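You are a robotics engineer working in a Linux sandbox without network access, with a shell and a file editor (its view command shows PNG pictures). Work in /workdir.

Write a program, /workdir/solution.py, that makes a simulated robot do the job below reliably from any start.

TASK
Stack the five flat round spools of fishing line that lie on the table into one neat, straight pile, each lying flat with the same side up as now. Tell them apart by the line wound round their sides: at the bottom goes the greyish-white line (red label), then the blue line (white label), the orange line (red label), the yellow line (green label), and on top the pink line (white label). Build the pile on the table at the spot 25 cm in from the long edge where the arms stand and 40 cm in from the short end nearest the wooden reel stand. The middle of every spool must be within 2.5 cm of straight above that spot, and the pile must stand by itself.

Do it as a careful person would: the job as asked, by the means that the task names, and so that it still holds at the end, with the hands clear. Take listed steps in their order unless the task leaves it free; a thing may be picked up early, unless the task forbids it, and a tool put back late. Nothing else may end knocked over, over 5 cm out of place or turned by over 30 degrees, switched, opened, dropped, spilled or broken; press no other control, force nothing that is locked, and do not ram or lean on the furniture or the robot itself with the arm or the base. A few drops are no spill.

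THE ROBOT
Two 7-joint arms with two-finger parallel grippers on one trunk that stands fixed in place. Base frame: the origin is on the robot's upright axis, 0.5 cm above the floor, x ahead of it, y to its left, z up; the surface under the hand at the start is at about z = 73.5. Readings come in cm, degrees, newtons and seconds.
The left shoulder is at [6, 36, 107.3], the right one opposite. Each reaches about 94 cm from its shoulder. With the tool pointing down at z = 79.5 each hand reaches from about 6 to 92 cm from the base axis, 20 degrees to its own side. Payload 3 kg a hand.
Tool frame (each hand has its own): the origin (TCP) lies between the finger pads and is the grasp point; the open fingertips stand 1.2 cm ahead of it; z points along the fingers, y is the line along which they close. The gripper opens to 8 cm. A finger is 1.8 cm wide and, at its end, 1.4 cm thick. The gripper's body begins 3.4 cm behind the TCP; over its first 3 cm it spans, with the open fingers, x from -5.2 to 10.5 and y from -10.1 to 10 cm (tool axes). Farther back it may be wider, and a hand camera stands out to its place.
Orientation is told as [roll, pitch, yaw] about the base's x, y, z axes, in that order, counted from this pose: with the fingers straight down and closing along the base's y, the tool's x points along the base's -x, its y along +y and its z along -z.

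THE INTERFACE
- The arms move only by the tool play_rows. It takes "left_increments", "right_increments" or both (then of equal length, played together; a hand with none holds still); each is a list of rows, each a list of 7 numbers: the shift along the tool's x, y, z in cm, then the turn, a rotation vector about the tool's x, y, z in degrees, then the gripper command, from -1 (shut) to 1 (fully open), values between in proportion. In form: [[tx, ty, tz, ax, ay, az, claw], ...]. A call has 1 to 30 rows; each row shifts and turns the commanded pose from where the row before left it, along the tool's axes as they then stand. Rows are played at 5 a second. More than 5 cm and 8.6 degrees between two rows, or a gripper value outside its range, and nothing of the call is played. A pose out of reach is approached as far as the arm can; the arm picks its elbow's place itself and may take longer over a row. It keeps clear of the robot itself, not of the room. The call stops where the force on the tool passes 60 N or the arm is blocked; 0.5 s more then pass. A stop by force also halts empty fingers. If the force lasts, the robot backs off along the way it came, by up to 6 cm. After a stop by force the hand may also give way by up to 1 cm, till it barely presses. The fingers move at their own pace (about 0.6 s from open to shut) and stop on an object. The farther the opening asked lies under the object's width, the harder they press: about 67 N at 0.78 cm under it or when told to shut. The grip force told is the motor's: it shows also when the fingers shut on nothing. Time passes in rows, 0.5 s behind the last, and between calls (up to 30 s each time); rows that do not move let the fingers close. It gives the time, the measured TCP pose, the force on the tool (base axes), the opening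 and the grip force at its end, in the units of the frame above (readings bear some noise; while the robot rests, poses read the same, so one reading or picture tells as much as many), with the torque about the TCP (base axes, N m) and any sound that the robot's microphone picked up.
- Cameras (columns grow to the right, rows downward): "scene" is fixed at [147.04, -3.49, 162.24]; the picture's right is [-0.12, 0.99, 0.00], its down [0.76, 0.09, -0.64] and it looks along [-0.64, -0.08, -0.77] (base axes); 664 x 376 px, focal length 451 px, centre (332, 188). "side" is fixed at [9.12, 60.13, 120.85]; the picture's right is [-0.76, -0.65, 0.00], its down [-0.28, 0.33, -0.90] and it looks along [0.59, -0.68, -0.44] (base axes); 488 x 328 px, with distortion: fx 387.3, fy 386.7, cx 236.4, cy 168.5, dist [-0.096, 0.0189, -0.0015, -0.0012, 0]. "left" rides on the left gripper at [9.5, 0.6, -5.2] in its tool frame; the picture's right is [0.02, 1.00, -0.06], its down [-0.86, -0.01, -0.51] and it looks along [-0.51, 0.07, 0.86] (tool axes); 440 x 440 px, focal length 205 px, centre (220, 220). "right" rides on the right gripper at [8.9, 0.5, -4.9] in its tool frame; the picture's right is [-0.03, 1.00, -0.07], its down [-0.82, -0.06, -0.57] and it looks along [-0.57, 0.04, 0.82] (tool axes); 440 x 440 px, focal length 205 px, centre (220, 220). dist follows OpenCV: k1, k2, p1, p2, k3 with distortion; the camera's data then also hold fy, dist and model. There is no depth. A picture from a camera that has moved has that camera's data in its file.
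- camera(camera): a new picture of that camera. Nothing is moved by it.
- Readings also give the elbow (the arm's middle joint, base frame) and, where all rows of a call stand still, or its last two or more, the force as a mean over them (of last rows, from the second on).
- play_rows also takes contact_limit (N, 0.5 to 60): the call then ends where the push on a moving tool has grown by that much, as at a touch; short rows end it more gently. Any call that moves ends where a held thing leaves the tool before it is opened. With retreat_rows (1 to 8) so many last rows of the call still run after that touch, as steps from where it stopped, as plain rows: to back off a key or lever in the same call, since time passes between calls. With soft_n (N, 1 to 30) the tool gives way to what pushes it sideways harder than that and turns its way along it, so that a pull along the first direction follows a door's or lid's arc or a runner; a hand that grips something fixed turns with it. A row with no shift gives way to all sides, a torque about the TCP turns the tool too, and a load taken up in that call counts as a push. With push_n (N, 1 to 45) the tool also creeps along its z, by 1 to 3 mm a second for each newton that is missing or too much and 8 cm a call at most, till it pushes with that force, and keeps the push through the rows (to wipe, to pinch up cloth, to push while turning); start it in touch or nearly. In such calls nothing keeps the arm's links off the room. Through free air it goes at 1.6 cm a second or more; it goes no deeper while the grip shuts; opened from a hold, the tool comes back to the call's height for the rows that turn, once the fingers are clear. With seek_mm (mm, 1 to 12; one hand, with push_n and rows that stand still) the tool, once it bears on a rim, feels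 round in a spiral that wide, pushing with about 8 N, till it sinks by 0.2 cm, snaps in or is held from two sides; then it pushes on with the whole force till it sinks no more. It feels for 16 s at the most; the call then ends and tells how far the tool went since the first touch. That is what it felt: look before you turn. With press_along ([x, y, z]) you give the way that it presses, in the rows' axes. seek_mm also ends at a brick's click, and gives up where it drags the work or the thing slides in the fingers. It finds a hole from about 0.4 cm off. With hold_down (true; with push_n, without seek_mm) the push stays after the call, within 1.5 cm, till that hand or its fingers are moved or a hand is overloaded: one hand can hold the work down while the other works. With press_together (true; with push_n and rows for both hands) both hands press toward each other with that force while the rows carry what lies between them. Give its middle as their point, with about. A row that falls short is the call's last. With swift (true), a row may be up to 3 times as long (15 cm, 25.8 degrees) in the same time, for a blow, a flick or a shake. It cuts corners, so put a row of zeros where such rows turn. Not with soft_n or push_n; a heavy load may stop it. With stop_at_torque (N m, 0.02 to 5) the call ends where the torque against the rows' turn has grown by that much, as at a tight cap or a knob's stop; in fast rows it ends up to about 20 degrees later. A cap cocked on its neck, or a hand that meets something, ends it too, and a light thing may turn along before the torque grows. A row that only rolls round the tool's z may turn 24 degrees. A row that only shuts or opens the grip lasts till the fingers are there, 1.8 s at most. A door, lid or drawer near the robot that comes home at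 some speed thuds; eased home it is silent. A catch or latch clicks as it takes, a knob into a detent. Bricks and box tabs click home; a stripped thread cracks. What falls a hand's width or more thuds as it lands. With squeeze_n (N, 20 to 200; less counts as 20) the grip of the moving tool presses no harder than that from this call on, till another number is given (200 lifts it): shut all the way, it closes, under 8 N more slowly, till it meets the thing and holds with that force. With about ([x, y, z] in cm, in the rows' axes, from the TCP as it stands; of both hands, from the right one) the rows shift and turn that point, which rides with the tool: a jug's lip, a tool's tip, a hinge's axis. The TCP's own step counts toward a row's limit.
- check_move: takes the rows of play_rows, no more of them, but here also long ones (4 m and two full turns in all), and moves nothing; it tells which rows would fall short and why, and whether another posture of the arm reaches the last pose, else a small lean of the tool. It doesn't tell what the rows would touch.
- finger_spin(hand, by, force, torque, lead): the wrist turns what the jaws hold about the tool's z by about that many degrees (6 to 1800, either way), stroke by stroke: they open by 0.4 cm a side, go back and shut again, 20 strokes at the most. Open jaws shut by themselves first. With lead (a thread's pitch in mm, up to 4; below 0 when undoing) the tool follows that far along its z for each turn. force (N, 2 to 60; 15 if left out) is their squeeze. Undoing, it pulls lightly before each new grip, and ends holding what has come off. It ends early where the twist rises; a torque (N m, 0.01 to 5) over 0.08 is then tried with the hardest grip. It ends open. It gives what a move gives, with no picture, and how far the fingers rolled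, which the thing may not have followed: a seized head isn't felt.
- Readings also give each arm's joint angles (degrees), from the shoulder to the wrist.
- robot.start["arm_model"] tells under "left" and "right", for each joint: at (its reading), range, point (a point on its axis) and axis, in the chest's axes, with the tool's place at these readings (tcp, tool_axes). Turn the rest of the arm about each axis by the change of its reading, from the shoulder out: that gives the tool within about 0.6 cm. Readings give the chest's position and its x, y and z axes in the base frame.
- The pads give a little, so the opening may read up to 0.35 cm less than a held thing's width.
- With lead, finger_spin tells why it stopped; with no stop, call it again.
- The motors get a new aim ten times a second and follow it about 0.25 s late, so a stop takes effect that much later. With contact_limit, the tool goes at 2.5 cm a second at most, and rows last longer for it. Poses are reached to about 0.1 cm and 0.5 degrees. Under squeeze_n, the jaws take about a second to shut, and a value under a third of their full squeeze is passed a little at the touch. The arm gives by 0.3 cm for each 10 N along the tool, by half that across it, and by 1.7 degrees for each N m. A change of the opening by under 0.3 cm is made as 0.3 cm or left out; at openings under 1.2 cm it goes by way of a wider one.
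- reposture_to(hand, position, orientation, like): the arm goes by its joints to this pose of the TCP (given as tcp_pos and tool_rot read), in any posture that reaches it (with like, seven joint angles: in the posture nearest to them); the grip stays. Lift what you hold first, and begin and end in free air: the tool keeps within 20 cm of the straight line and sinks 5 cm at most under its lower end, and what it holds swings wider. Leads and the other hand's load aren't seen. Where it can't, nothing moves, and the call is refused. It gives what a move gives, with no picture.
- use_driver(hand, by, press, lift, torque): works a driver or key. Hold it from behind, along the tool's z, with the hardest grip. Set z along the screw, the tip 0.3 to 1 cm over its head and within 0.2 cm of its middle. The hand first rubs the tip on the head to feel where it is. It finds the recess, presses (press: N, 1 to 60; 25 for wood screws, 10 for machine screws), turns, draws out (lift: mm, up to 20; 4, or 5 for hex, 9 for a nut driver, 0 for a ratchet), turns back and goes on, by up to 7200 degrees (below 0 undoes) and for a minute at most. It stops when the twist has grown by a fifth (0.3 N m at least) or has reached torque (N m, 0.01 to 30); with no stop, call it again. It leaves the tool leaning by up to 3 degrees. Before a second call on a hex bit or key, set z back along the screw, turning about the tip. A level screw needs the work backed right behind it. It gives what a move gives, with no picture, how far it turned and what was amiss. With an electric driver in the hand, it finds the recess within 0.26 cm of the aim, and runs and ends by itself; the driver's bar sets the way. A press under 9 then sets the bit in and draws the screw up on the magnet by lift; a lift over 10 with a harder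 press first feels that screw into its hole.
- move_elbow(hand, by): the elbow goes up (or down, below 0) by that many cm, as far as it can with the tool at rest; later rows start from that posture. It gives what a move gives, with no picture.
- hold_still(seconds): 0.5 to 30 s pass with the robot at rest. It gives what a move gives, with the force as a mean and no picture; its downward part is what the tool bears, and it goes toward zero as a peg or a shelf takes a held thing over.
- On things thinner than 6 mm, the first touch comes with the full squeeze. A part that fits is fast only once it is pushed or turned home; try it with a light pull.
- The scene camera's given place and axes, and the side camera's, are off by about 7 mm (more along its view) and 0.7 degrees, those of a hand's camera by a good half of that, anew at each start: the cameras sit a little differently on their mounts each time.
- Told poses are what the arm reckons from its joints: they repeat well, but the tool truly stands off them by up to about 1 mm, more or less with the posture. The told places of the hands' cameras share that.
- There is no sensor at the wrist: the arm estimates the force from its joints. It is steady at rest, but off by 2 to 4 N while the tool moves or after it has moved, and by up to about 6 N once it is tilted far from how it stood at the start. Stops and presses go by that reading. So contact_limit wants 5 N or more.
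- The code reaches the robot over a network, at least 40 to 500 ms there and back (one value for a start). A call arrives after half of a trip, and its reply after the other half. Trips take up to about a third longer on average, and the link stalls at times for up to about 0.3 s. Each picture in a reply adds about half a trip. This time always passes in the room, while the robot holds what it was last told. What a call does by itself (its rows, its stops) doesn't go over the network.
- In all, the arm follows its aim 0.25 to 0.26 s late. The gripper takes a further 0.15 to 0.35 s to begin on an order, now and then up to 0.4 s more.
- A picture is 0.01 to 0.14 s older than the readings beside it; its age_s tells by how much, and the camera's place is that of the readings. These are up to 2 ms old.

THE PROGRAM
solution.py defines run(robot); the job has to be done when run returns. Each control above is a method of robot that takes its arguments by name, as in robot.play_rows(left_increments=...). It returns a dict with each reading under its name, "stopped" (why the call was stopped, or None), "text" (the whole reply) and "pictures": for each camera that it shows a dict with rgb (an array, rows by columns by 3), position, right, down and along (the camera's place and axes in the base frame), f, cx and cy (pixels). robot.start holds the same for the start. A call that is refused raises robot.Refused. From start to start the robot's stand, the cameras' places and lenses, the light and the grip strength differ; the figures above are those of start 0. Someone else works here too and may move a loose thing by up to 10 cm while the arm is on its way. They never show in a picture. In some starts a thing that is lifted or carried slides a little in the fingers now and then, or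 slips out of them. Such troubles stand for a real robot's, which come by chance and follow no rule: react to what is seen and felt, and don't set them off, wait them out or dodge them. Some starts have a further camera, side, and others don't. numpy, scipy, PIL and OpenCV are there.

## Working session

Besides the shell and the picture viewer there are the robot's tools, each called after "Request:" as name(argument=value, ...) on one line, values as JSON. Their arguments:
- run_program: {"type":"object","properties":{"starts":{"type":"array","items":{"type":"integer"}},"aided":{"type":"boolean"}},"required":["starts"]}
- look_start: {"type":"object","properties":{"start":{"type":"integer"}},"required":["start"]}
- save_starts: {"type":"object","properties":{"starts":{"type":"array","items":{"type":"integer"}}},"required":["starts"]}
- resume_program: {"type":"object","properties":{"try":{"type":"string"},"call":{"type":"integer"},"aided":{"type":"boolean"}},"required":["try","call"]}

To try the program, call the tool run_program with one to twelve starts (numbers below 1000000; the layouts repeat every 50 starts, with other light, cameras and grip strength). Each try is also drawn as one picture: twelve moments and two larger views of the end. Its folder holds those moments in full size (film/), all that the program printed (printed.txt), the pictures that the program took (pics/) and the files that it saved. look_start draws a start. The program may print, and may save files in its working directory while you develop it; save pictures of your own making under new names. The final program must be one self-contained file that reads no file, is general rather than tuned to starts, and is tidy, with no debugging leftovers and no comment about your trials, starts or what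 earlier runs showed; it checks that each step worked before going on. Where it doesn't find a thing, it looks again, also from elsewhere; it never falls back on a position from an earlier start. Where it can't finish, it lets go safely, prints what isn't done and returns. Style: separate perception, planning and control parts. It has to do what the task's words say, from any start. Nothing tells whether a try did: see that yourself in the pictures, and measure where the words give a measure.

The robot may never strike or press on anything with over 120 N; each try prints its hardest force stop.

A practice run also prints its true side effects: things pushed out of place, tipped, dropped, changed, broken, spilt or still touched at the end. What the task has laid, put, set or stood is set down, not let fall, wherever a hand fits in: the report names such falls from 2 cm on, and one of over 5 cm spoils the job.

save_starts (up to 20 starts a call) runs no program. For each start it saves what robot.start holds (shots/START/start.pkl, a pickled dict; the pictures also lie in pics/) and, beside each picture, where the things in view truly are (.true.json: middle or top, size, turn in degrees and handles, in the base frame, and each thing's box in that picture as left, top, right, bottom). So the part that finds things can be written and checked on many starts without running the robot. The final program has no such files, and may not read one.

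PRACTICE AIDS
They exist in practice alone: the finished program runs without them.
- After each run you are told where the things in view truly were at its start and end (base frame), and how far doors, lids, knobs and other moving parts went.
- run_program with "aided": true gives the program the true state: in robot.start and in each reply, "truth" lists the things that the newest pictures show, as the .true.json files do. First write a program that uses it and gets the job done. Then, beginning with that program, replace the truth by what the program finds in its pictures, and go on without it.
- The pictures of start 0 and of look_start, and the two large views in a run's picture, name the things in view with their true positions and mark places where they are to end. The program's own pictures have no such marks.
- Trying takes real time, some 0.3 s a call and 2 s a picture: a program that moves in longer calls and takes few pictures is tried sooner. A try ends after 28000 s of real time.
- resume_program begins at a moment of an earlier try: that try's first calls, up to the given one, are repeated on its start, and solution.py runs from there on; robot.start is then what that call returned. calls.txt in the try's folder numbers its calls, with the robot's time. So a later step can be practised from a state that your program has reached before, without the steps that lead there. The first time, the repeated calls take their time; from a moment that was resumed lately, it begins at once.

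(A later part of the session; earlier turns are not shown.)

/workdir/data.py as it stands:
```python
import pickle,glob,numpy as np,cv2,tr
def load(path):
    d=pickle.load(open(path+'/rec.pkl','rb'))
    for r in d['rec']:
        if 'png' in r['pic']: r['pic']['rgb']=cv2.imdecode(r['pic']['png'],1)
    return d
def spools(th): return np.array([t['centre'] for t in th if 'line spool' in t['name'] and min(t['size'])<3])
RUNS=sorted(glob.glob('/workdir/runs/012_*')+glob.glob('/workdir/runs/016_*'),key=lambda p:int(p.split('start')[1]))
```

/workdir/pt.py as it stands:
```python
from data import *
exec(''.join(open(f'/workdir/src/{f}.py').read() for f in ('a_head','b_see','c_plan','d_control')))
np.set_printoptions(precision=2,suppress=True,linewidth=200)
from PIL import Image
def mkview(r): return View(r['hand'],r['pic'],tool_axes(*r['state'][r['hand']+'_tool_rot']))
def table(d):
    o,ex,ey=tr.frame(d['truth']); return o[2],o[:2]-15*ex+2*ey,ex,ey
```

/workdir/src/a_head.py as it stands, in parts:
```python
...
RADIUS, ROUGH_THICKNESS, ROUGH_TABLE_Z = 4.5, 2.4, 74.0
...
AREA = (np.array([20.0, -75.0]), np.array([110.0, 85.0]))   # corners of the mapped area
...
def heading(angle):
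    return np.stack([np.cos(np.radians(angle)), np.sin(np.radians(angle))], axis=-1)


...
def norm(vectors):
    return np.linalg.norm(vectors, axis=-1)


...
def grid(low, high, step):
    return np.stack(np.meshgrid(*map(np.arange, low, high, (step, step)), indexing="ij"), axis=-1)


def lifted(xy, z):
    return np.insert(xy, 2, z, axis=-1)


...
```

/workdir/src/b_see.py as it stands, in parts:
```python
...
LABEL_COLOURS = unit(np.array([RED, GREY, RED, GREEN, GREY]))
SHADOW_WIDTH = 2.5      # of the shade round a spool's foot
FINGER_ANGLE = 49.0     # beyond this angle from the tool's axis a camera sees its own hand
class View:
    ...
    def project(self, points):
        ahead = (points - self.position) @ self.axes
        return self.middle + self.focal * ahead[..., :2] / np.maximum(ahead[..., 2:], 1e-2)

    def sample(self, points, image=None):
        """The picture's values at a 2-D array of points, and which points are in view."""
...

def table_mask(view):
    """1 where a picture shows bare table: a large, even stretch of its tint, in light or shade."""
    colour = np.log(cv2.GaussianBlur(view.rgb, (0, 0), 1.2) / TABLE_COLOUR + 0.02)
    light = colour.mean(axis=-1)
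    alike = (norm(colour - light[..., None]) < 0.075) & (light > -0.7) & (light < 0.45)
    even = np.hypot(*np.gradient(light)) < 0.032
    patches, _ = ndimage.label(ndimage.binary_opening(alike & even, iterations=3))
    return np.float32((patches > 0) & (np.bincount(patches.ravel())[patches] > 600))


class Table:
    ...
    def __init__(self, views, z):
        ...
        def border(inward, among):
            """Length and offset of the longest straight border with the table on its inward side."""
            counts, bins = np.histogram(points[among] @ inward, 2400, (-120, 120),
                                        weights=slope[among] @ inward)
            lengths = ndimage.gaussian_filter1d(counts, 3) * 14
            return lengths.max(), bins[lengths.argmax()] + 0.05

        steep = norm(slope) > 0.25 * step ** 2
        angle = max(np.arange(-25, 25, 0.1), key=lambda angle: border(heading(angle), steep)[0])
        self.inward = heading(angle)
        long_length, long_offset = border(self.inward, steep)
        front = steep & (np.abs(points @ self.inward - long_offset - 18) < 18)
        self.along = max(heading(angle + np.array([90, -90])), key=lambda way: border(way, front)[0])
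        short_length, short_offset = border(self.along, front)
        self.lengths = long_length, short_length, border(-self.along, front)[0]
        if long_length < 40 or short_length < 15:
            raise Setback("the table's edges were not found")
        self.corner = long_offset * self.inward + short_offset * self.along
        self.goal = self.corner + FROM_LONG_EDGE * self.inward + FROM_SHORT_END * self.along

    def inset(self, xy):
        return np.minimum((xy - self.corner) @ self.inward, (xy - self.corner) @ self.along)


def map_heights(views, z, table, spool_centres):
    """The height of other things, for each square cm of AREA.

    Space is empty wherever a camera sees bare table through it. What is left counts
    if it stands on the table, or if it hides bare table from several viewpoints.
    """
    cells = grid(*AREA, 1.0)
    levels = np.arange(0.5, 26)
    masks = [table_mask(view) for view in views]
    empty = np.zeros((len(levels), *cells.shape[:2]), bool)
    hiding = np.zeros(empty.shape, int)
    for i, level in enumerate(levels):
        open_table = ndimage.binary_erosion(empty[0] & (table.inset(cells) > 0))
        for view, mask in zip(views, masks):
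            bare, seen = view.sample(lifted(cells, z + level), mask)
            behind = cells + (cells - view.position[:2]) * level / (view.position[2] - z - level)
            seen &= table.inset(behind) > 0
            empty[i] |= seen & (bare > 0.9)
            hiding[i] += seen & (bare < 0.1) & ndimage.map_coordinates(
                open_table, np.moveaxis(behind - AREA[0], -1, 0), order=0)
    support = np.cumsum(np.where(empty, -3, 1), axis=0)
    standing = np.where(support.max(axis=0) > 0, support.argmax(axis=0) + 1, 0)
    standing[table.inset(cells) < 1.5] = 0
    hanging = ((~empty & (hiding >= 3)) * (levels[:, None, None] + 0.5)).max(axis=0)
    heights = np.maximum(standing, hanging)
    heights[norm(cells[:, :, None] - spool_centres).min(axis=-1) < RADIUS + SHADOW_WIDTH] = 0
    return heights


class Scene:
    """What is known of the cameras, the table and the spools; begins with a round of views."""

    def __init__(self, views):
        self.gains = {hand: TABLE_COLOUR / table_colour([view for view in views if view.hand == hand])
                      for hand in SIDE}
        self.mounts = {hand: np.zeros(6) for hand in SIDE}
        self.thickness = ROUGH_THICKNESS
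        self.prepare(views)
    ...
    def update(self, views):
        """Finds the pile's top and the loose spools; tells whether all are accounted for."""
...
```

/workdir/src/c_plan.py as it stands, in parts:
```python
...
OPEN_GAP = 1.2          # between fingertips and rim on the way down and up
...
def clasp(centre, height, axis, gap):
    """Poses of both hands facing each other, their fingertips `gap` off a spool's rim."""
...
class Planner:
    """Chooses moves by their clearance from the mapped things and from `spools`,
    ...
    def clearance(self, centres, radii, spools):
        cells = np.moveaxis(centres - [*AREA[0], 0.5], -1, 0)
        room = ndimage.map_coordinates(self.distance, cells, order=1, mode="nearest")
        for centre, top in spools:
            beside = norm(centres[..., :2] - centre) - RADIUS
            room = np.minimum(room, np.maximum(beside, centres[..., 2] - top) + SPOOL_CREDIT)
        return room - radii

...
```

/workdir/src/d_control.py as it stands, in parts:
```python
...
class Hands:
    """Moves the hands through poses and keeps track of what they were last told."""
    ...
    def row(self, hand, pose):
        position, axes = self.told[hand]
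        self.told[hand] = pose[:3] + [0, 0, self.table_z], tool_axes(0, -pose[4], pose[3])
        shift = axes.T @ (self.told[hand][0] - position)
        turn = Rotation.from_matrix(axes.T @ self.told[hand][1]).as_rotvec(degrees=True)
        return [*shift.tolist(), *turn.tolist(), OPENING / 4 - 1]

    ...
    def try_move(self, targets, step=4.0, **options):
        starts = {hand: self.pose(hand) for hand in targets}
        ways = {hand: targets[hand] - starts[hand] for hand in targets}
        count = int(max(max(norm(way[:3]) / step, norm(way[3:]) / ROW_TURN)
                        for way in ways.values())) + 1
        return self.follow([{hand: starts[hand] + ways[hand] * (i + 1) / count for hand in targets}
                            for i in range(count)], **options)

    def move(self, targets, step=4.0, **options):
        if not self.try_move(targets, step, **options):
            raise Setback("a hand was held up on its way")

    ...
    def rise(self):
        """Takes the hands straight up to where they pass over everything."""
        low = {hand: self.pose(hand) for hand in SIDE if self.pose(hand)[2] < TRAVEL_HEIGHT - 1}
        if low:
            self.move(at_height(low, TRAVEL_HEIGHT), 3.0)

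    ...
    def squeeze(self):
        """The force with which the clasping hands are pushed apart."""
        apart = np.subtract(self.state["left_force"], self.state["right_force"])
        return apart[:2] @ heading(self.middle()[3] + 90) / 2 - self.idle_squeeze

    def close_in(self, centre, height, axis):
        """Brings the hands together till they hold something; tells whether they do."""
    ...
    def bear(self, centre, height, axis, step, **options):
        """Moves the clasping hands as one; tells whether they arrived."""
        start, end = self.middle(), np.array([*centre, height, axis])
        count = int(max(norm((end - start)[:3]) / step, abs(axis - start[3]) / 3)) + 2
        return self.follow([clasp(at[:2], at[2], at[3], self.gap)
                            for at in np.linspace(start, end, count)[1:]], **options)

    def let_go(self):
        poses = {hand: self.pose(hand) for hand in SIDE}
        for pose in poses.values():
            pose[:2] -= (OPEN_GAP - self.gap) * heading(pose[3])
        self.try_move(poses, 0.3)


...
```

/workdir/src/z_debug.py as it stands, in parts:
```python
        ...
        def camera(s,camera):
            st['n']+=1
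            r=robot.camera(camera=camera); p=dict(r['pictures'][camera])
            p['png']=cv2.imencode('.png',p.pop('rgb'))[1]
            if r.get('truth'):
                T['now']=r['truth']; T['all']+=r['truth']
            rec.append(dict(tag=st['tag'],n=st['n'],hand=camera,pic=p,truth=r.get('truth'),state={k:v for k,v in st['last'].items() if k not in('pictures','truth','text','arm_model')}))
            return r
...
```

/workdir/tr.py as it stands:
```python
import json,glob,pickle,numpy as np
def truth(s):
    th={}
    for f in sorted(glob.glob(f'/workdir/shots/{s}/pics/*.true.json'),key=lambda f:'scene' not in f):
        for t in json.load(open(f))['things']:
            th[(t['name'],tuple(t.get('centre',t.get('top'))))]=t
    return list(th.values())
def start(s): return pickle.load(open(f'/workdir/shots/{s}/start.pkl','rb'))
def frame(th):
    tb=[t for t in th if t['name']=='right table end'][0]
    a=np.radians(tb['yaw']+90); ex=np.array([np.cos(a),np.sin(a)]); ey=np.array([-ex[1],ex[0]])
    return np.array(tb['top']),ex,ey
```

Request:
resume_program(try="021_start58", call=167, aided=true)

```text
start 58: the program ran to its end; ended at 450 s after 13 calls; force stops 0; side effects: stock line is still touched; picture: runs/022_start58/film.png
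truly, at the start (base frame, cm): mono line spool middle [57.3, 18.7, 75.2], turned -91.0 degrees; right table end top [79.8, 3.4, 74.0], turned -83.0 degrees; mono line spool middle [56.7, 32.8, 75.2], turned -86.0 degrees; mono line spool middle [68.1, 23.8, 75.2], turned -83.0 degrees; braid line spool middle [58.7, -15.7, 75.2], turned -103.0 degrees; mono line spool middle [72.6, -13.7, 75.2], turned -80.0 degrees; lid middle [67.5, 44.3, 88.9], turned -78.0 degrees; penetrating oil can middle [67.5, 44.3, 81.9], turned -78.0 degrees; take-up spool middle [65.9, 59.4, 82.4], turned -13.0 degrees; tackle box latch middle [81.8, -16.0, 77.0], turned to -0.0 degrees (shut 0.0, open 80.0); big sinker middle [78.6, 7.9, 74.9], turned -80.0 degrees; line guide middle [74.3, 63.8, 84.2], slid to 0.0 (shut -5.0, open 3.6); small sinker middle [84.0, -7.8, 75.0], turned 13.0 degrees; big sinker middle [80.1, 4.1, 74.9], turned -86.0 degrees; fishing float middle [86.9, -24.9, 75.9], turned -83.0 degrees; tackle box lid middle [90.4, -14.8, 78.2], turned to -0.0 degrees (shut 0.0, open 115.0)
truly, at the end (base frame, cm): mono line spool middle [64.9, 4.1, 75.2], turned -91.0 degrees; right table end top [79.8, 3.4, 74.0], turned -83.0 degrees; mono line spool middle [64.9, 4.2, 77.6], turned -88.0 degrees; mono line spool middle [64.9, 4.2, 80.0], turned -84.0 degrees; braid line spool middle [64.9, 4.1, 82.4], turned -102.0 degrees; mono line spool middle [64.8, 4.0, 84.8], turned -92.0 degrees; big sinker middle [78.6, 7.9, 74.9], turned -80.0 degrees; big sinker middle [80.1, 4.1, 74.9], turned -86.0 degrees; small sinker middle [84.0, -7.8, 75.0], turned 13.0 degrees; tackle box latch middle [81.8, -16.0, 77.0], turned to -0.0 degrees (shut 0.0, open 80.0); small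 sinker middle [87.5, -7.4, 75.0], turned 7.0 degrees; small sinker middle [91.1, -7.0, 75.0], turned 13.0 degrees; tackle box lid middle [90.4, -14.8, 78.2], turned to -0.0 degrees (shut 0.0, open 115.0); fishing float middle [93.0, 1.8, 75.5], turned -116.0 degrees; tackle box middle [90.5, -14.9, 75.9], turned -83.0 degrees; small sinker middle [94.6, -6.5, 75.0], turned 1.0 degrees
truly, parts that move: tackle box latch turns from 0 (shut) to 80 (open) degrees: -0 at the start, -0 to -0 on the way, -0 at the end; line guide slides from -50 (shut) to 36 (open) mm: 0 at the start, 0 to 0 on the way, 0 at the end; tackle box lid turns from 0 (shut) to 115 (open) degrees: -0 at the start, -0 to -0 on the way, -0 at the end; counter wheel turns from 0 (shut) to 360 (open) degrees: -0 at the start, -0 to -0 on the way, -0 at the end; reset button slides from 0 (shut) to 3 (open) mm: -0 at the start, -0 to -0 on the way, -0 at the end; spool axle turns from 0 (shut) to 360 (open) degrees: 0 at the start, 0 to 0 on the way, 0 at the end; black reel bail turns from 0 (shut) to 150 (open) degrees: 0 at the start, 0 to 0 on the way, 0 at the end; counter shoe slides from 0 (shut) to 40 (open) mm: 0 at the start, 0 to 0 on the way, 0 at the end
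[([64.9, 4.1, 75.2], 0), ([64.9, 4.2, 77.6], 0), ([64.9, 4.2, 80.0], 0), ([64.9, 4.1, 82.4], 0), ([64.8, 3.9, 85.4], 1)]
[63.86, 8.89, 86.0] [65.67, -1.05, 86.26] [-1.8, 12.1, 0.6] [1.6, -11.4, 0.0] 
[63.84, 8.91, 85.89] [65.64, -1.03, 86.11] [-1.1, 11.7, 0.8] [2.4, -11.2, -0.2] 
[63.93, 8.91, 85.8] [65.7, -1.03, 86.02] [-2.5, 11.5, 0.3] [2.8, -11.4, -0.6] 
[63.88, 8.89, 85.71] [65.67, -1.04, 85.9] [-2.8, 11.4, 0.6] [2.9, -11.6, -0.1] 
[63.92, 8.9, 85.58] [65.69, -1.01, 85.8] [-2.1, 11.0, 1.2] [2.4, -10.9, 0.9] 
[63.86, 8.92, 85.48] [65.65, -0.98, 85.78] [-2.3, 11.5, 2.6] [2.7, -11.3, 3.0] 
[63.89, 8.93, 85.45] [65.7, -1.0, 85.72] [-0.1, 11.7, 1.3] [0.7, -11.0, 4.2] 
[63.9, 8.92, 85.41] [65.7, -1.0, 85.69] [-0.7, 14.0, 3.0] [2.0, -11.3, 4.7] 
[63.91, 8.93, 85.4] [65.7, -1.0, 85.68] [-2.0, 13.1, 5.7] [1.9, -11.4, 6.1] 
[63.91, 8.92, 85.39] [65.7, -1.0, 85.68] [-2.8, 15.0, 7.9] [0.8, -12.3, 8.3] 
[63.92, 8.93, 85.38] [65.71, -1.01, 85.65] [-3.7, 13.9, 9.4] [0.8, -11.8, 8.7] 
[([64.9, 4.1, 75.2], 0), ([64.9, 4.2, 77.6], 0), ([64.9, 4.2, 80.0], 0), ([64.9, 4.1, 82.4], 0), ([64.8, 4.0, 84.8], 0)]
```

```bash
cd /workdir && cat > exp_set.py <<'EOF'

def run(robot):
    import re
    np.set_printoptions(precision=2,suppress=True,linewidth=200)
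    log=open('log.txt','w')
    h=Hands(robot); h.table_z=74.03
    goal=np.array([64.83,3.97]); h.gap=-0.9; down=4*2.4+2.1
    for hand,p in clasp(goal,down+0.7,10,h.gap).items(): h.row(hand,p)
    robot.camera(camera='scene')
    def tru(): return np.array([[*t['centre'],t['yaw'],t['tilt']] for t in h.state['truth'] if 'line spool' in t['name'] and min(t['size'])<3])
    rng=np.random.default_rng(0); n=0
    for i in range(300):
        axis=rng.uniform(-12,22); g=goal+rng.normal(0,0.08,2)
        h.bear(g,down+0.7,axis,0.5); a=tru()
        h.bear(g,down-0.4,axis,0.1,contact_limit=6); b=tru(); st=h.state['stopped'] or ''
        d=norm((a-b)[:4,:2]).max()
        print(i,round(axis),round(d,2),b[4,3]-b[3,3],b[4,:2]-b[3,:2],h.state['left_force'],h.state['right_force'],'LIMIT'*('limit' in st),file=log,flush=True)
        if d>0.25 or 'limit' in st: print(i,d,st[:90],b[4,3]-b[3,3],a[4,:2]-a[3,:2],b[:,4]); n+=1
        h.bear(g,down+0.7,axis,0.5)
        c=tru(); goal=g+(c[3,:2]-c[4,:2])
        if h.squeeze()<5 or c[4,2]-c[3,2]<2.7 or c[4,2]-c[3,2]>3.4:
            h.bear(g,down,axis,0.2); h.let_go(); c=tru(); goal=c[4,:2]; h.move(clasp(goal,down,axis,OPEN_GAP),0.3); h.close_in(goal,down,axis); h.bear(goal,down+0.7,axis,0.5); goal=c[3,:2]
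        if n>12 or norm(c[:,:2]-c[0,:2]).max()>3.5: break
    print('cycles',i+1)
EOF
cat src/a_head.py src/b_see.py src/c_plan.py src/d_control.py exp_set.py > solution.py;  grep -E "NONE|missing|Error" /tmp/sp3.txt | cut -c1-400; wc -l /tmp/sp3.txt
```

```text
84 0:S(l0/0,[-2.7 -7. ]) 0:C(20,0,+2) 1:C(10,0,+2) 2:C(20,0,+2) 3:MOVED[-24.9 -24.8] 4:S(r40/-15,[-22.4   8.6]) 3:NONE 55s
120 /tmp/sp3.txt
```

Request:
resume_program(try="021_start58", call=167, aided=true)

```text
start 58: the program ran to its end; ended at 2293 s after 907 calls; force stops 0; side effects: stock line is still touched; picture: runs/023_start58/film.png
truly, at the start (base frame, cm): mono line spool middle [57.3, 18.7, 75.2], turned -91.0 degrees; right table end top [79.8, 3.4, 74.0], turned -83.0 degrees; mono line spool middle [56.7, 32.8, 75.2], turned -86.0 degrees; mono line spool middle [68.1, 23.8, 75.2], turned -83.0 degrees; braid line spool middle [58.7, -15.7, 75.2], turned -103.0 degrees; mono line spool middle [72.6, -13.7, 75.2], turned -80.0 degrees; lid middle [67.5, 44.3, 88.9], turned -78.0 degrees; penetrating oil can middle [67.5, 44.3, 81.9], turned -78.0 degrees; take-up spool middle [65.9, 59.4, 82.4], turned -13.0 degrees; tackle box latch middle [81.8, -16.0, 77.0], turned to -0.0 degrees (shut 0.0, open 80.0); big sinker middle [78.6, 7.9, 74.9], turned -80.0 degrees; line guide middle [74.3, 63.8, 84.2], slid to 0.0 (shut -5.0, open 3.6); small sinker middle [84.0, -7.8, 75.0], turned 13.0 degrees; big sinker middle [80.1, 4.1, 74.9], turned -86.0 degrees; fishing float middle [86.9, -24.9, 75.9], turned -83.0 degrees; tackle box lid middle [90.4, -14.8, 78.2], turned to -0.0 degrees (shut 0.0, open 115.0)
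truly, at the end (base frame, cm): mono line spool middle [64.8, 4.0, 75.2], turned -90.0 degrees; right table end top [79.8, 3.4, 74.0], turned -83.0 degrees; mono line spool middle [64.8, 4.4, 77.6], turned -90.0 degrees; mono line spool middle [65.1, 4.4, 80.0], turned -87.0 degrees; braid line spool middle [65.5, 4.3, 82.4], turned -105.0 degrees; mono line spool middle [65.3, 4.4, 85.8], turned -95.0 degrees; big sinker middle [78.6, 7.9, 74.9], turned -80.0 degrees; big sinker middle [80.1, 4.1, 74.9], turned -86.0 degrees; small sinker middle [84.0, -7.8, 75.0], turned 13.0 degrees; tackle box latch middle [81.8, -16.0, 77.0], turned to -0.0 degrees (shut 0.0, open 80.0); small sinker middle [87.5, -7.4, 75.0], turned 7.0 degrees; small sinker middle [91.1, -7.0, 75.0], turned 13.0 degrees; fishing float middle [93.0, 1.8, 75.5], turned -116.0 degrees; tackle box lid middle [90.4, -14.8, 78.2], turned to -0.0 degrees (shut 0.0, open 115.0); tackle box middle [90.5, -14.9, 75.9], turned -83.0 degrees; small sinker middle [94.6, -6.5, 75.0], turned 1.0 degrees
truly, parts that move: tackle box latch turns from 0 (shut) to 80 (open) degrees: -0 at the start, -0 to -0 on the way, -0 at the end; line guide slides from -50 (shut) to 36 (open) mm: 0 at the start, 0 to 0 on the way, 0 at the end; tackle box lid turns from 0 (shut) to 115 (open) degrees: -0 at the start, -0 to -0 on the way, -0 at the end
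11 0.31622776601684044 stopped in row 8 (left hand): the force on the tool changed by as much as was asked; the c 12.0 [0. 0.] [0. 0. 0. 0. 1.]
cycles 300
```

```bash
cd /workdir; for s in 126 74; do grep -B4 -A1 "something outside" runs/021_start$s/log.txt | cut -c1-300; done; grep -h -B3 "blocked" runs/016*/log.txt | cut -c1-260
```

```text
   close_look -> (np.float64(0.1999999999999602), array([49.8, -1.3]), 'pic', 48) cpu 0.0
      check every row is in reach
      #174 t417 l [47.57, 4.72, 78.65] [-0.1, -18.0, -69.4] F[0.6, 0.9, 0.3] r [51.85, -7.49, 78.76] [0.1, -18.1, 109.9] F[-0.2, 0.3, 0.8] 12.0 
      #175 t420 l [47.61, 4.72, 76.17] [-0.1, -17.9, -69.4] F[1.9, 0.7, 0.4] r [51.87, -7.58, 76.32] [0.1, -18.1, 109.9] F[-1.7, 1.2, 1.8] 12.0 
      #176 t422 l [48.04, 3.58, 76.18] [-0.1, -18.0, -69.4] F[-0.6, 3.1, -0.4] r [51.47, -6.37, 76.3] [0.1, -18.1, 109.9] F[-1.3, 0.4, 1.1]  STOP stopped in row 8 (left hand): the arm was blocked (hand on something outside); the commanded pose is now the measured one
      #177 t424 l [47.41, 5.16, 76.15] [-0.1, -18.0, -69.4] F[1.4, 1.1, -0.8] r [52.09, -7.98, 76.32] [0.1, -18.1, 109.9] F[-0.8, 2.8, 0.9]  
      check every row is in reach
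      #159 t399 l [58.9, 28.33, 78.3] [0.1, -18.4, -70.2] F[1.0, 0.4, 0.8] r [63.0, 16.25, 78.31] [0.2, -18.1, 110.2] F[1.7, 4.1, -1.0] 12.0 
      #160 t403 l [58.91, 28.31, 75.88] [0.1, -18.4, -70.2] F[0.3, -0.5, 0.4] r [63.01, 16.18, 75.82] [0.2, -18.1, 110.2] F[0.0, 2.6, -0.1] 12.0 
      #161 t406 l [59.27, 26.96, 75.79] [-0.1, -18.1, -70.1] F[-2.7, 7.0, 1.1] r [62.71, 17.36, 75.84] [0.0, -17.7, 109.6] F[6.0, -4.1, -1.2]  
      #162 t407 l [59.25, 26.97, 75.8] [-0.2, -18.0, -70.2] F[0.5, 2.5, -1.1] r [62.74, 17.33, 75.84] [0.0, -17.7, 109.5] F[2.6, 0.8, -0.5]  STOP stopped in row 1 (left hand): the arm was blocked (hand on something outside); the commanded pose is now the measured one
      #163 t409 l [58.59, 28.75, 75.74] [-0.1, -18.1, -70.2] F[0.5, 1.5, 0.1] r [63.31, 15.59, 75.85] [0.0, -17.8, 109.6] F[1.7, 1.4, -0.9]  
      check every row is in reach
      #40 t94 l [53.19, 23.47, 80.19] [0.2, -18.2, -50.1] F[-1.8, -0.1, 1.3] r [61.54, 13.76, 80.14] [-0.1, -17.8, 129.9] F[0.8, -1.1, -0.2] 12.0 
      #41 t97 l [53.16, 23.5, 76.21] [0.2, -18.2, -50.1] F[-1.9, 0.1, 3.4] r [61.63, 13.7, 76.14] [-0.1, -17.8, 129.9] F[1.0, -0.9, 0.2] 12.0 
      #42 t99 l [53.88, 22.52, 76.14] [0.2, -18.2, -50.1] F[-0.9, 0.5, 0.7] r [60.85, 14.72, 76.15] [-0.1, -17.8, 129.9] F[0.0, -0.4, -0.2]  STOP stopped in row 6 (left hand): the arm was blocked (hand on something outside); the commanded pose is now the measu
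```

```bash
cd /workdir && cat > exp_set.py <<'EOF'

def run(robot):
    h=Hands(robot); h.table_z=73.71
    c=np.array([61.1,22.2])
    for hand,p in clasp(c,2.1,20,-0.5).items(): h.row(hand,p)
    def show():
        s=h.state; print(s['left_tcp_pos'],s['left_joint angles'],s['left_elbow'],s['left_force'],s['right_force'],s['stopped'])
    show()
    for gap in (-0.7,-0.9,-1.1):
        h.try_move(clasp(c,2.1,20,gap),0.21); show()
    print(robot.start.get('arm_model',{}).get('left',{}).get('range'))
    h.gap=-1.1; h.let_go(); h.rise()
EOF
cat src/a_head.py src/b_see.py src/c_plan.py src/d_control.py exp_set.py > solution.py; python3 - <<'EOF'
import tr,pickle,numpy as np
print(tr.start(0)['arm_model']['left']['range'])
for p,i in (('021_start74',53),('021_start126',47),('021_start127',50)):
    s=pickle.load(open(f'runs/{p}/rec.pkl','rb'))['rec'][i]['state']; print(s['left_joint angles'],s['right_joint angles'],s['left_elbow'],s['right_elbow'])
EOF
```

```text
[[-164.0, 164.0], [-99.0, 99.0], [-164.0, 164.0], [6.0, 174.0], [-164.0, 164.0], [-33.0, 179.0], [-209.0, 119.0]]
[-23.8, 17.1, 29.9, 135.3, 21.2, 23.4, -84.8] [-116.5, -59.4, 140.8, 68.5, 57.1, 64.9, -96.1] [22.4, 38.7, 135.4] [24.18, -11.1, 117.89]
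[71.9, 15.0, -31.7, 138.5, 53.5, 20.1, -76.6] [28.6, 16.1, 0.3, 129.9, 31.8, 35.4, -107.4] [14.8, 23.1, 136.01] [20.59, -28.0, 135.39]
[29.6, 31.4, 20.9, 113.1, -9.7, 20.7, -15.0] [19.9, 9.2, -13.8, 138.7, 31.0, 40.9, -129.1] [24.6, 22.0, 130.2] [18.88, -33.39, 137.19]
```

Request:
resume_program(try="021_start74", call=161)

```text
start 74: the program ran to its end; ended at 415 s after 5 calls; force stops 0; side effects: none; picture: runs/024_start74/film.png
truly, at the start (base frame, cm): mono line spool middle [56.7, 10.6, 74.9], turned -82.0 degrees; right table end top [76.9, -7.7, 73.7], turned -89.0 degrees; mono line spool middle [56.7, 24.1, 74.9], turned -100.0 degrees; mono line spool middle [67.4, 13.9, 74.9], turned -80.0 degrees; braid line spool middle [52.5, -23.5, 74.9], turned -70.0 degrees; mono line spool middle [68.3, -24.6, 74.9], turned -71.0 degrees; lid middle [44.5, -37.2, 88.2], turned 37.0 degrees; tackle box latch middle [75.3, -27.8, 76.7], turned to -0.0 degrees (shut 0.0, open 80.0); penetrating oil can middle [44.5, -37.2, 81.4], turned 37.0 degrees; small sinker middle [78.2, -20.2, 74.7], turned 7.0 degrees; tackle box lid middle [83.8, -27.5, 77.8], turned to -0.0 degrees (shut 0.0, open 115.0); small sinker middle [81.6, -20.1, 74.7], turned 2.0 degrees; fishing float middle [79.5, -37.0, 75.6], turned -89.0 degrees; tackle box middle [83.9, -27.7, 75.6], turned -89.0 degrees; fishing float middle [83.9, -34.7, 75.6], turned -89.0 degrees; small sinker middle [85.2, -20.1, 74.7], turned 8.0 degrees
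truly, at the end (base frame, cm): mono line spool middle [62.3, -5.1, 74.9], turned -114.0 degrees; right table end top [76.9, -7.7, 73.7], turned -89.0 degrees; mono line spool middle [62.2, -5.2, 77.3], turned -112.0 degrees; mono line spool middle [60.9, 22.3, 74.9], turned -79.0 degrees; braid line spool middle [52.5, -23.5, 74.9], turned -70.0 degrees; mono line spool middle [62.4, -24.7, 74.9], turned -71.0 degrees; lid middle [86.0, 21.4, 94.7], turned 85.0 degrees; take-up spool middle [68.9, 49.5, 82.1], turned -19.0 degrees; water bottle middle [86.0, 21.4, 84.3], turned 85.0 degrees; line guide middle [77.8, 52.9, 83.9], slid to 0.0 (shut -5.0, open 3.6); big sinker middle [76.2, -3.1, 74.5], turned -85.0 degrees; big sinker middle [77.3, -7.0, 74.5], turned -91.0 degrees; counter wheel middle [88.8, 46.0, 81.5], turned to -0.0 degrees (shut 0.0, open 360.0); shoe lock screw middle [86.3, 44.7, 77.4], turned to 0.0 degrees (shut 0.0, open 180.0); reset button middle [88.3, 49.0, 83.1], slid to -0.0 (shut 0.0, open 0.3); spool axle middle [88.2, 56.0, 90.2], turned to 0.0 degrees (shut 0.0, open 360.0)
truly, parts that move: tackle box latch turns from 0 (shut) to 80 (open) degrees: -0 at the start, -0 to -0 on the way, -0 at the end; tackle box lid turns from 0 (shut) to 115 (open) degrees: -0 at the start, -0 to -0 on the way, -0 at the end; spool axle turns from 0 (shut) to 360 (open) degrees: 0 at the start, 0 to 0 on the way, 0 at the end; line guide slides from -50 (shut) to 36 (open) mm: 0 at the start, 0 to 0 on the way, 0 at the end; counter wheel turns from 0 (shut) to 360 (open) degrees: -0 at the start, -0 to -0 on the way, -0 at the end; shoe lock screw turns from 0 (shut) to 180 (open) degrees: 0 at the start, 0 to 0 on the way, 0 at the end; counter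 shoe slides from 0 (shut) to 40 (open) mm: 0 at the start, 0 to 0 on the way, 0 at the end; reset button slides from 0 (shut) to 3 (open) mm: -0 at the start, -0 to -0 on the way, -0 at the end
[59.26, 26.95, 75.78] [-27.3, 38.4, 30.7, 131.1, -7.2, 9.4, -66.3] [30.3, 43.81, 127.69] [-2.7, 7.0, 1.1] [6.0, -4.1, -1.2] None
[59.29, 26.9, 75.78] [-27.9, 38.7, 31.0, 131.0, -9.5, 9.6, -64.2] [30.31, 44.0, 127.62] [-4.4, 11.4, -1.8] [7.9, -8.0, 0.6] None
[59.32, 26.89, 75.77] [-28.4, 38.9, 31.3, 130.8, -11.3, 9.8, -62.6] [30.29, 44.3, 127.51] [-6.2, 15.2, -1.4] [7.6, -10.4, 0.7] None
[59.38, 26.89, 75.78] [-28.9, 39.2, 31.6, 130.6, -13.1, 10.0, -61.3] [30.3, 44.49, 127.31] [-8.9, 18.3, 0.0] [9.9, -14.0, 1.0] None
[[-164.0, 164.0], [-99.0, 99.0], [-164.0, 164.0], [6.0, 174.0], [-164.0, 164.0], [-33.0, 179.0], [-209.0, 119.0]]
```

```bash
cd /workdir && python3 - <<'EOF'
import pickle,glob,numpy as np
for p in sorted(glob.glob('runs/02[01]_*')):
    d=pickle.load(open(p+'/rec.pkl','rb'))
    for h in('left','right'):
        R=[r['state'] for r in d['rec'] if r['tag']=='review' and r['hand']==h]
        print(p[-9:],h[0],' '.join('%d/%d'%tuple(s[h+'_joint angles'][:2]) for s in R),'| minz %.0f'%min(r['state'][h+'_elbow'][2] for r in d['rec']))
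EOF
```

```text
0_start53 l -1/5 0/4 4/4 6/4 2/4 8/4 21/4 10/4 11/4 0/4 | minz 119
0_start53 r -2/-7 -1/-7 3/-7 5/-7 7/-7 9/-7 -27/-9 -8/-7 -6/-8 6/-7 | minz 132
0_start59 l -14/9 -14/10 9/7 28/7 29/7 49/7 49/8 24/7 24/8 11/7 | minz 125
0_start59 r -3/-2 -2/-2 -5/-2 -19/-3 -18/-3 -30/-3 -21/-3 -5/-2 27/-2 41/-2 | minz 121
0_start60 l -14/1 -13/1 1/1 5/1 19/1 24/1 37/1 36/1 10/1 11/1 -9/1 -8/1 | minz 126
0_start60 r 3/8 3/8 3/8 4/8 -3/9 -2/8 -10/9 -9/9 5/8 24/8 20/8 30/8 | minz 121
0_start62 l -17/-16 -8/-15 -4/-14 0/-14 13/-13 18/-14 34/-14 34/-14 33/-14 27/-14 28/-14 9/-13 | minz 125
0_start62 r 6/-6 6/-6 3/-6 5/-6 -16/-8 -14/-8 -41/-16 -41/-14 -73/22 -70/25 -75/19 -68/28 | minz 122
0_start76 l -12/-5 -6/-5 -5/-5 -1/-5 15/-4 18/-5 28/-5 32/-5 109/25 108/26 99/-26 | minz 127
0_start76 r 6/1 8/1 10/1 10/1 -3/1 -2/1 -20/2 -19/2 -3/1 23/1 34/1 | minz 121
0_start77 l -5/13 -4/13 11/11 15/10 30/10 42/10 58/12 55/12 25/10 25/10 7/11 8/11 5/11 | minz 126
0_start77 r -6/-4 -4/-4 -6/-4 -5/-4 -18/-4 -17/-3 -30/-4 -20/-4 -5/-4 -5/-4 -7/-4 -5/-4 5/-4 | minz 131
_start126 l -9/-6 0/-5 2/-4 4/-5 21/-5 24/-5 36/-5 36/-5 64/-8 62/-7 4/-5 5/-5 105/30 | minz 131
_start126 r 2/0 3/1 8/1 9/1 -4/1 -2/1 -21/1 -15/1 -2/1 27/0 23/1 26/1 0/1 | minz 121
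_start127 l -8/14 -5/13 12/11 16/11 30/10 31/10 24/10 23/10 23/10 16/11 16/11 -6/13 -1/12 | minz 123
_start127 r -11/-4 -11/-4 -6/-4 -5/-4 -17/-4 -16/-4 -27/-4 -25/-4 -14/-4 0/-4 13/-4 -6/-4 4/-4 | minz 119
1_start58 l -17/-7 -10/-7 -3/-6 5/-5 21/-6 27/-6 46/-6 6/-6 7/-5 -18/-7 | minz 121
1_start58 r 0/-1 1/-1 3/-1 5/-1 -5/-1 -3/-1 -13/-1 4/-1 2/-1 11/-1 | minz 126
1_start63 l -3/7 0/6 7/7 10/6 9/6 11/6 7/7 1/7 2/7 -7/8 | minz 119
1_start63 r -5/-4 -5/-4 0/-4 0/-4 0/-4 0/-4 2/-4 18/-4 20/-4 34/-4 | minz 132
1_start66 l -8/-13 -3/-12 -5/-12 2/-12 16/-11 20/-12 37/-12 15/-12 16/-12 -2/-12 | minz 122
1_start66 r 4/-8 4/-9 0/-9 2/-9 -35/-15 -33/-14 -87/20 -80/25 -30/-14 -2/-9 | minz 124
1_start71 l -12/-3 -11/-4 7/-3 9/-3 30/-3 31/-3 24/-3 9/-3 10/-3 -10/-4 | minz 122
1_start71 r -6/-12 -5/-13 -11/-13 -7/-13 -32/-16 -31/-16 -59/-30 -29/-16 -31/-16 -14/-13 | minz 119
1_start74 l -6/-5 -11/-6 -12/-5 -12/-5 -12/-5 -11/-5 -8/-5 18/-4 22/-4 -62/-29 -62/-30 108/-21 137/11 103/-15 103/-15 118/-38 | minz 121
1_start74 r -9/-11 -8/-11 -6/-11 -5/-11 -5/-11 -37/-16 -36/-15 -103/20 -102/20 -64/-33 -64/-33 -69/-39 -69/-39 -75/-51 -67/-37 -36/-16 | minz 118
1_start96 l -15/3 -11/2 3/2 6/2 15/2 18/2 25/2 15/2 15/2 -2/2 | minz 122
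1_start96 r -1/3 -1/3 1/3 2/2 -13/3 -11/3 -27/5 -5/3 -5/3 7/2 | minz 121
```

```bash
cd /workdir && python3 - <<'EOF'
s=open('src/b_see.py').read()
s=s.replace('''    patches, _ = ndimage.label(ndimage.binary_opening(alike & even, iterations=3))
    return np.float32((patches > 0) & (np.bincount(patches.ravel())[patches] > 600))
''','''    return np.float32(without_specks(ndimage.binary_opening(alike & even, iterations=3), 600))
''')
s=s.replace('''def table_mask(view):''','''def without_specks(mask, least):
    patches, _ = ndimage.label(mask)
    return mask & (np.bincount(patches.ravel())[patches] >= least)


def table_mask(view):''')
s=s.replace("hanging = ((~empty & (hiding >= 3)) * (levels[:, None, None] + 0.5)).max(axis=0)","hanging = (without_specks(~empty & (hiding >= 3), 12) * (levels[:, None, None] + 0.5)).max(axis=0)")
s=s.replace('''< RADIUS + SHADOW_WIDTH] = 0
    return heights''','''< RADIUS + SHADOW_WIDTH] = 0
    return heights * without_specks(heights > 0, 5)''')
s=s.replace("return lengths.max(), bins[lengths.argmax()] + 0.05","return lengths.max(), bins[lengths.argmax()] - EDGE_ROUNDING")
s=s.replace("SHADOW_WIDTH = 2.5 ","EDGE_ROUNDING = 0.35    # the table reaches this far beyond its flat top\nSHADOW_WIDTH = 2.5 ")
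s=s.replace("        self.lengths = long_length, short_length, border(-self.along, front)[0]\n","")
open('src/b_see.py','w').write(s)
EOF
cat > t_cover.py <<'EOF'
from pt import *
import pt,sys
from multiprocessing import Pool
runs=[p for a in sys.argv[1:] for p in sorted(glob.glob('/workdir/runs/'+a))] or RUNS
def cover(pl,t):
    r=t['size'][0]/2; h=t['size'][2]; c=np.array(t['centre'][:2])
    prof=[(r,z) for z in np.arange(1,h*(0.62 if 'bottle' in t['name'] else 1))]+[(1.5 if 'bottle' in t['name'] else r,h)]
    pts=np.array([lifted(c+rr*heading(np.arange(0,360,30)),z) for rr,z in prof])
    return pl.clearance(pts,0,[]).max()
def one(p):
    d=load(p); s=int(p.split('start')[1]); d['truth']=tr.truth(s%50); V=[mkview(r) for r in d['rec'] if r['tag']=='survey'][:12]
    sc=Scene(V); sc.update(V); tb=sc.table; H=map_heights(V,sc.table_z,tb,sc.centres); pl=Planner(tb,H)
    zt,goal,ex,ey=table(d)
    T=[t for t in d['truth'] if ('bottle' in t['name'] or 'oil can' in t['name']) and t['centre'][0]<105 and t['centre'][1]<75]
    g=grid(*AREA,1.); zone=(tb.inset(g)>0)&((g-tb.corner)@tb.inward<33)&((g-tb.corner)@tb.along<80)
    for t in T: zone&=norm(g-t['centre'][:2])>6
    return '%4d '%s+' '.join('%s%4.1f'%(t['name'][-6],cover(pl,t)) for t in T).ljust(11)+' g%3d'%(H[zone]>0).sum()+' goal '+str(np.array([ex,ey])@(tb.goal-goal))
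print(' |'.join(Pool(2).map(one,runs)))
EOF
python3 t_cover.py '020*' '021*'
```

```text
  53 b 0.1 i 0.1 g  0 goal [-0.17  0.1 ] |  59 b-0.0 i 0.2 g  0 goal [-0.25  0.27] |  60 b 0.1       g  0 goal [-0.37  0.17] |  62 b 0.2 i 1.6 g  0 goal [-0.15  0.39] |  76 b 0.2       g  0 goal [-0.21  0.26] |  77 b 0.2 i 0.3 g  0 goal [-0.07  0.31] | 126 b 0.1       g  0 goal [-0.31  0.27] | 127 b 0.1 i-0.0 g  0 goal [-0.08  0.29] |  58 i 2.3       g  0 goal [-0.28  0.08] |  63 b 0.2 i 0.6 g  0 goal [-0.19  0.41] |  66 i 0.0 b 0.3 g  0 goal [-0.16  0.17] |  71 b 0.4       g  0 goal [-0.24  0.21] |  74 i 0.1 b 0.3 g  0 goal [-0.02  0.38] |  96 i 1.3       g  0 goal [-0.25  0.09]
```

```bash
cd /workdir && python3 - <<'EOF'
from pt import *
for p in ('021_start58','020_start62','021_start96'):
    d=load('runs/'+p); s=int(p.split('start')[1]); th=tr.truth(s%50); V=[mkview(r) for r in d['rec'][:12]]
    sc=Scene(V); sc.update(V); H=map_heights(V,sc.table_z,sc.table,sc.centres)
    t=[t for t in th if 'oil can' in t['name']][0]; i,j=np.round(t['centre'][:2]-AREA[0]).astype(int); print(t['size']); print(H[i-4:i+5,j-5:j+6].astype(int))
EOF
```

```text
[6.4, 6.4, 15.7]
[[ 0  0  0  0  1 16 16 10  0  0  0]
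 [ 0  0  4 16 17 19 18 17  8  0  0]
 [ 0  0 15 16 20 16 16 19 17  6  0]
 [ 0  0 15 15 15 15 21 20 18  5  0]
 [ 0  0 15 14 14 15 15 22 15  0  0]
 [ 0  0 13 13 12 12 14 14 14  0  0]
 [ 0  0  0 12 11 12 13 14  0  0  0]
 [ 0  0  0 12 11 11 12  0  0  0  0]
 [ 0  0  0  0  0  0  0  0  0  0  0]]
[6.6, 6.6, 16.1]
[[ 0  0  0  0  0 12 11 10  9  0  0]
 [ 0  0  0  0 16 17 17 17  9  8  0]
 [ 0  0  5 15 16 16 16 19  9  0  0]
 [ 0  1 14 15 15 15 15 10  9  0  0]
 [ 0  2 14 12 14 14 15 21 19 15  0]
 [ 0  0  7  6 11 21 22 23 19  4  0]
 [ 0  0  0 18 19 20 20 20 13  0  0]
 [ 0  0 11 17 18 18 18 17  0  0  0]
 [ 0  0  0 10 10  9  9  0  0  0  0]]
[6.9, 6.9, 16.9]
[[ 0  0  0  0  0  0  0  0  0  0  0]
 [ 0  2  4 26 26 26 26 26 26  0  0]
 [ 0  1 20 26 26 26 26 26 26  0  0]
 [ 0 18 24 23 26 26 26 25 24  0  0]
 [ 0  5 22 22 22 26 24 23 22  0  0]
 [ 0 13 13 21 21 21 20 22 20  0  0]
 [ 0 15 15 15 20 20 19 20  6  0  0]
 [ 0  0  0 15 17 19 18 18  0  0  0]
 [ 0  0  0  0 14 18 17  8  0  0  0]]
```

```bash
cd /workdir && python3 - <<'EOF'
from pt import *
tiles=[]
for p in ('021_start58','020_start62','021_start96'):
    d=load('runs/'+p); s=int(p.split('start')[1]); th=tr.truth(s%50); V=[mkview(r) for r in d['rec'][:12]]
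    sc=Scene(V); sc.update(V)
    t=[t for t in th if 'oil can' in t['name']][0]
    pts=np.array([lifted(t['centre'][:2]+2*heading(np.arange(0,360,30)),sc.table_z+z) for z in np.arange(1,15.1)])
    for k,v in enumerate(V):
        m=table_mask(v); b,seen=v.sample(pts,m); n=(seen&(b>.9)).sum()
        if n:
            print(s,k,n); im=np.uint8(np.clip(v.rgb*170,0,255)); im[m>0]=im[m>0]*[0.6,1,1]
            for u,w in v.project(pts[[0,-1]]).reshape(-1,2).astype(int): cv2.circle(im,(int(u),int(w)),1,(0,0,255))
            tiles.append(im)
Image.fromarray(np.hstack(tiles[:4])).save('/tmp/a.png')
EOF
```

```text
58 2 57
58 10 27
58 11 1
62 2 46
96 10 19
```

View /tmp/a.png

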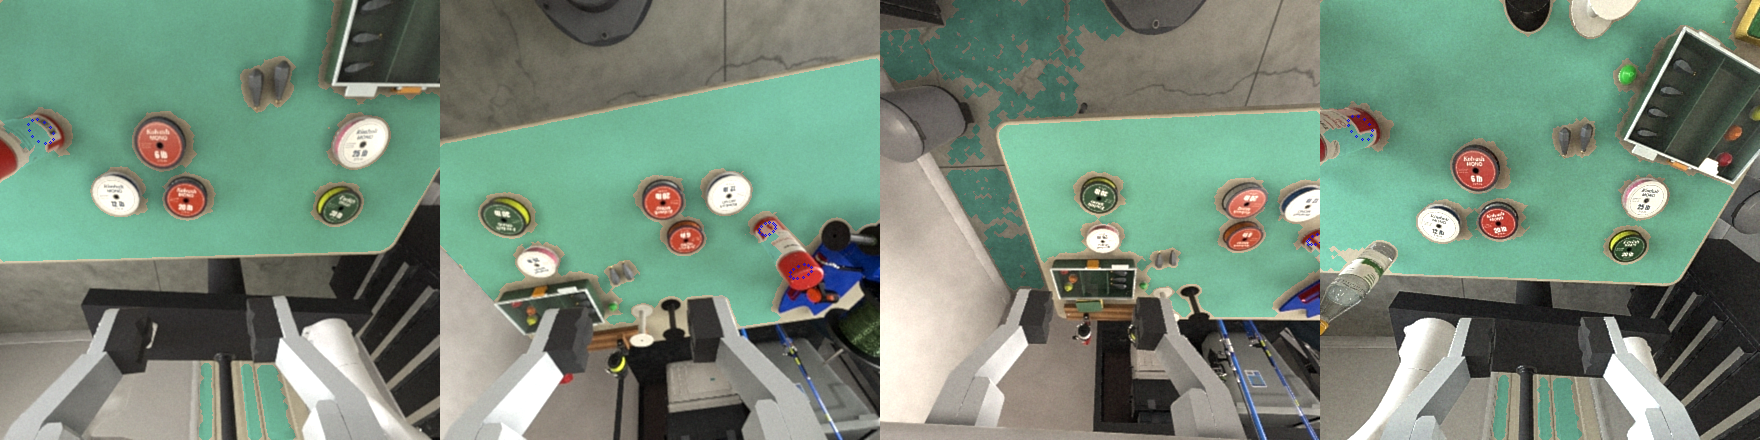

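```bash
cd /workdir && python3 - <<'EOF'
s=open('src/b_see.py').read()
a=s.index('def map_heights'); b=s.index('class Scene:')
s=s[:a]+'''def map_heights(views, z, table, spool_centres):
    """The height of other things, for each square cm of AREA.

    Space is empty where a camera sees bare table through it, unless several others
    find bare table hidden by it. What is not empty counts if it stands on the table
    or hides it so.
    """
    cells = grid(*AREA, 1.0)
    tops = np.arange(1, TALLEST + 1)
    masks = [table_mask(view) for view in views]
    clear, hiding = np.zeros((2, len(tops), *cells.shape[:2]), int)
    for i, height in enumerate(tops - 0.5):
        open_table = ndimage.binary_erosion(clear[0] > 0)
        for view, mask in zip(views, masks):
            bare, seen = view.sample(lifted(cells, z + height), mask)
            behind = cells + (cells - view.position[:2]) * height / (view.position[2] - z - height)
            clear[i] += seen & (bare > 0.9) & (table.inset(behind) > 0)
            hiding[i] += seen & (bare < 0.1) & ndimage.map_coordinates(
                open_table, np.moveaxis(behind - AREA[0], -1, 0), order=0)
    solid = clear <= hiding // 3
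    support = np.cumsum(np.where(solid, 1, -3), axis=0)
    standing = tops[support.argmax(axis=0)] * (support.max(axis=0) > 0) * (table.inset(cells) > 2)
    hanging = (tops[:, None, None] * without_specks(solid & (hiding >= 3), 12)).max(axis=0)
    heights = np.maximum(standing, hanging)
    heights[norm(cells[:, :, None] - spool_centres).min(axis=-1) < RADIUS + SHADOW_WIDTH] = 0
    return heights * without_specks(heights > 0, 5)


'''+s[b:]
s=s.replace("EDGE_ROUNDING = 0.35 ","TALLEST = 26            # things are mapped up to this height\nEDGE_ROUNDING = 0.35 ")
open('src/b_see.py','w').write(s)
EOF
python3 t_cover.py '012*' '016*' '020*' '021*'; python3 t_scene.py '021*' '020_start62' >/dev/null
```

```text
   0 i 0.3       g  0 goal [-0.25  0.12] |   3 b 0.1 i-0.2 g  0 goal [-0.27  0.2 ] |  12 b 0.2 i 1.3 g  0 goal [-0.25  0.19] |  13 b 0.1 i 1.4 g  0 goal [-0.08  0.24] |  16 i 1.0 b 0.1 g  0 goal [-0.06  0.26] |  21 b 0.3       g  0 goal [-0.04  0.21] |  24 i 0.6 b 0.3 g  0 goal [-0.03  0.38] |  27 b 0.1 i 0.5 g  0 goal [-0.18  0.39] |  39 i 0.3       g  0 goal [-0.09  0.47] |  46 i 1.1       g  0 goal [-0.24 -0.13] |   8 i 0.9       g  0 goal [-0.19  0.36] |   9 b 0.2 i 0.2 g  0 goal [-0.24  0.19] |  53 b 0.1 i 0.1 g  0 goal [-0.17  0.1 ] |  59 b-0.1 i 0.2 g  0 goal [-0.25  0.27] |  60 b 0.1       g  0 goal [-0.37  0.17] |  62 b 0.2 i 0.7 g  0 goal [-0.15  0.39] |  76 b 0.1       g  0 goal [-0.21  0.26] |  77 b 0.2 i 0.3 g  0 goal [-0.07  0.31] | 126 b 0.1       g  0 goal [-0.31  0.27] | 127 b 0.1 i-0.0 g  0 goal [-0.08  0.29] |  58 i 2.0       g  0 goal [-0.28  0.08] |  63 b 0.2 i 0.4 g  0 goal [-0.19  0.41] |  66 i 0.0 b 0.3 g  0 goal [-0.16  0.17] |  71 b 0.4       g  0 goal [-0.24  0.21] |  74 i 0.1 b 0.3 g  0 goal [-0.02  0.38] |  96 i 0.8       g  0 goal [-0.25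  0.09]
```

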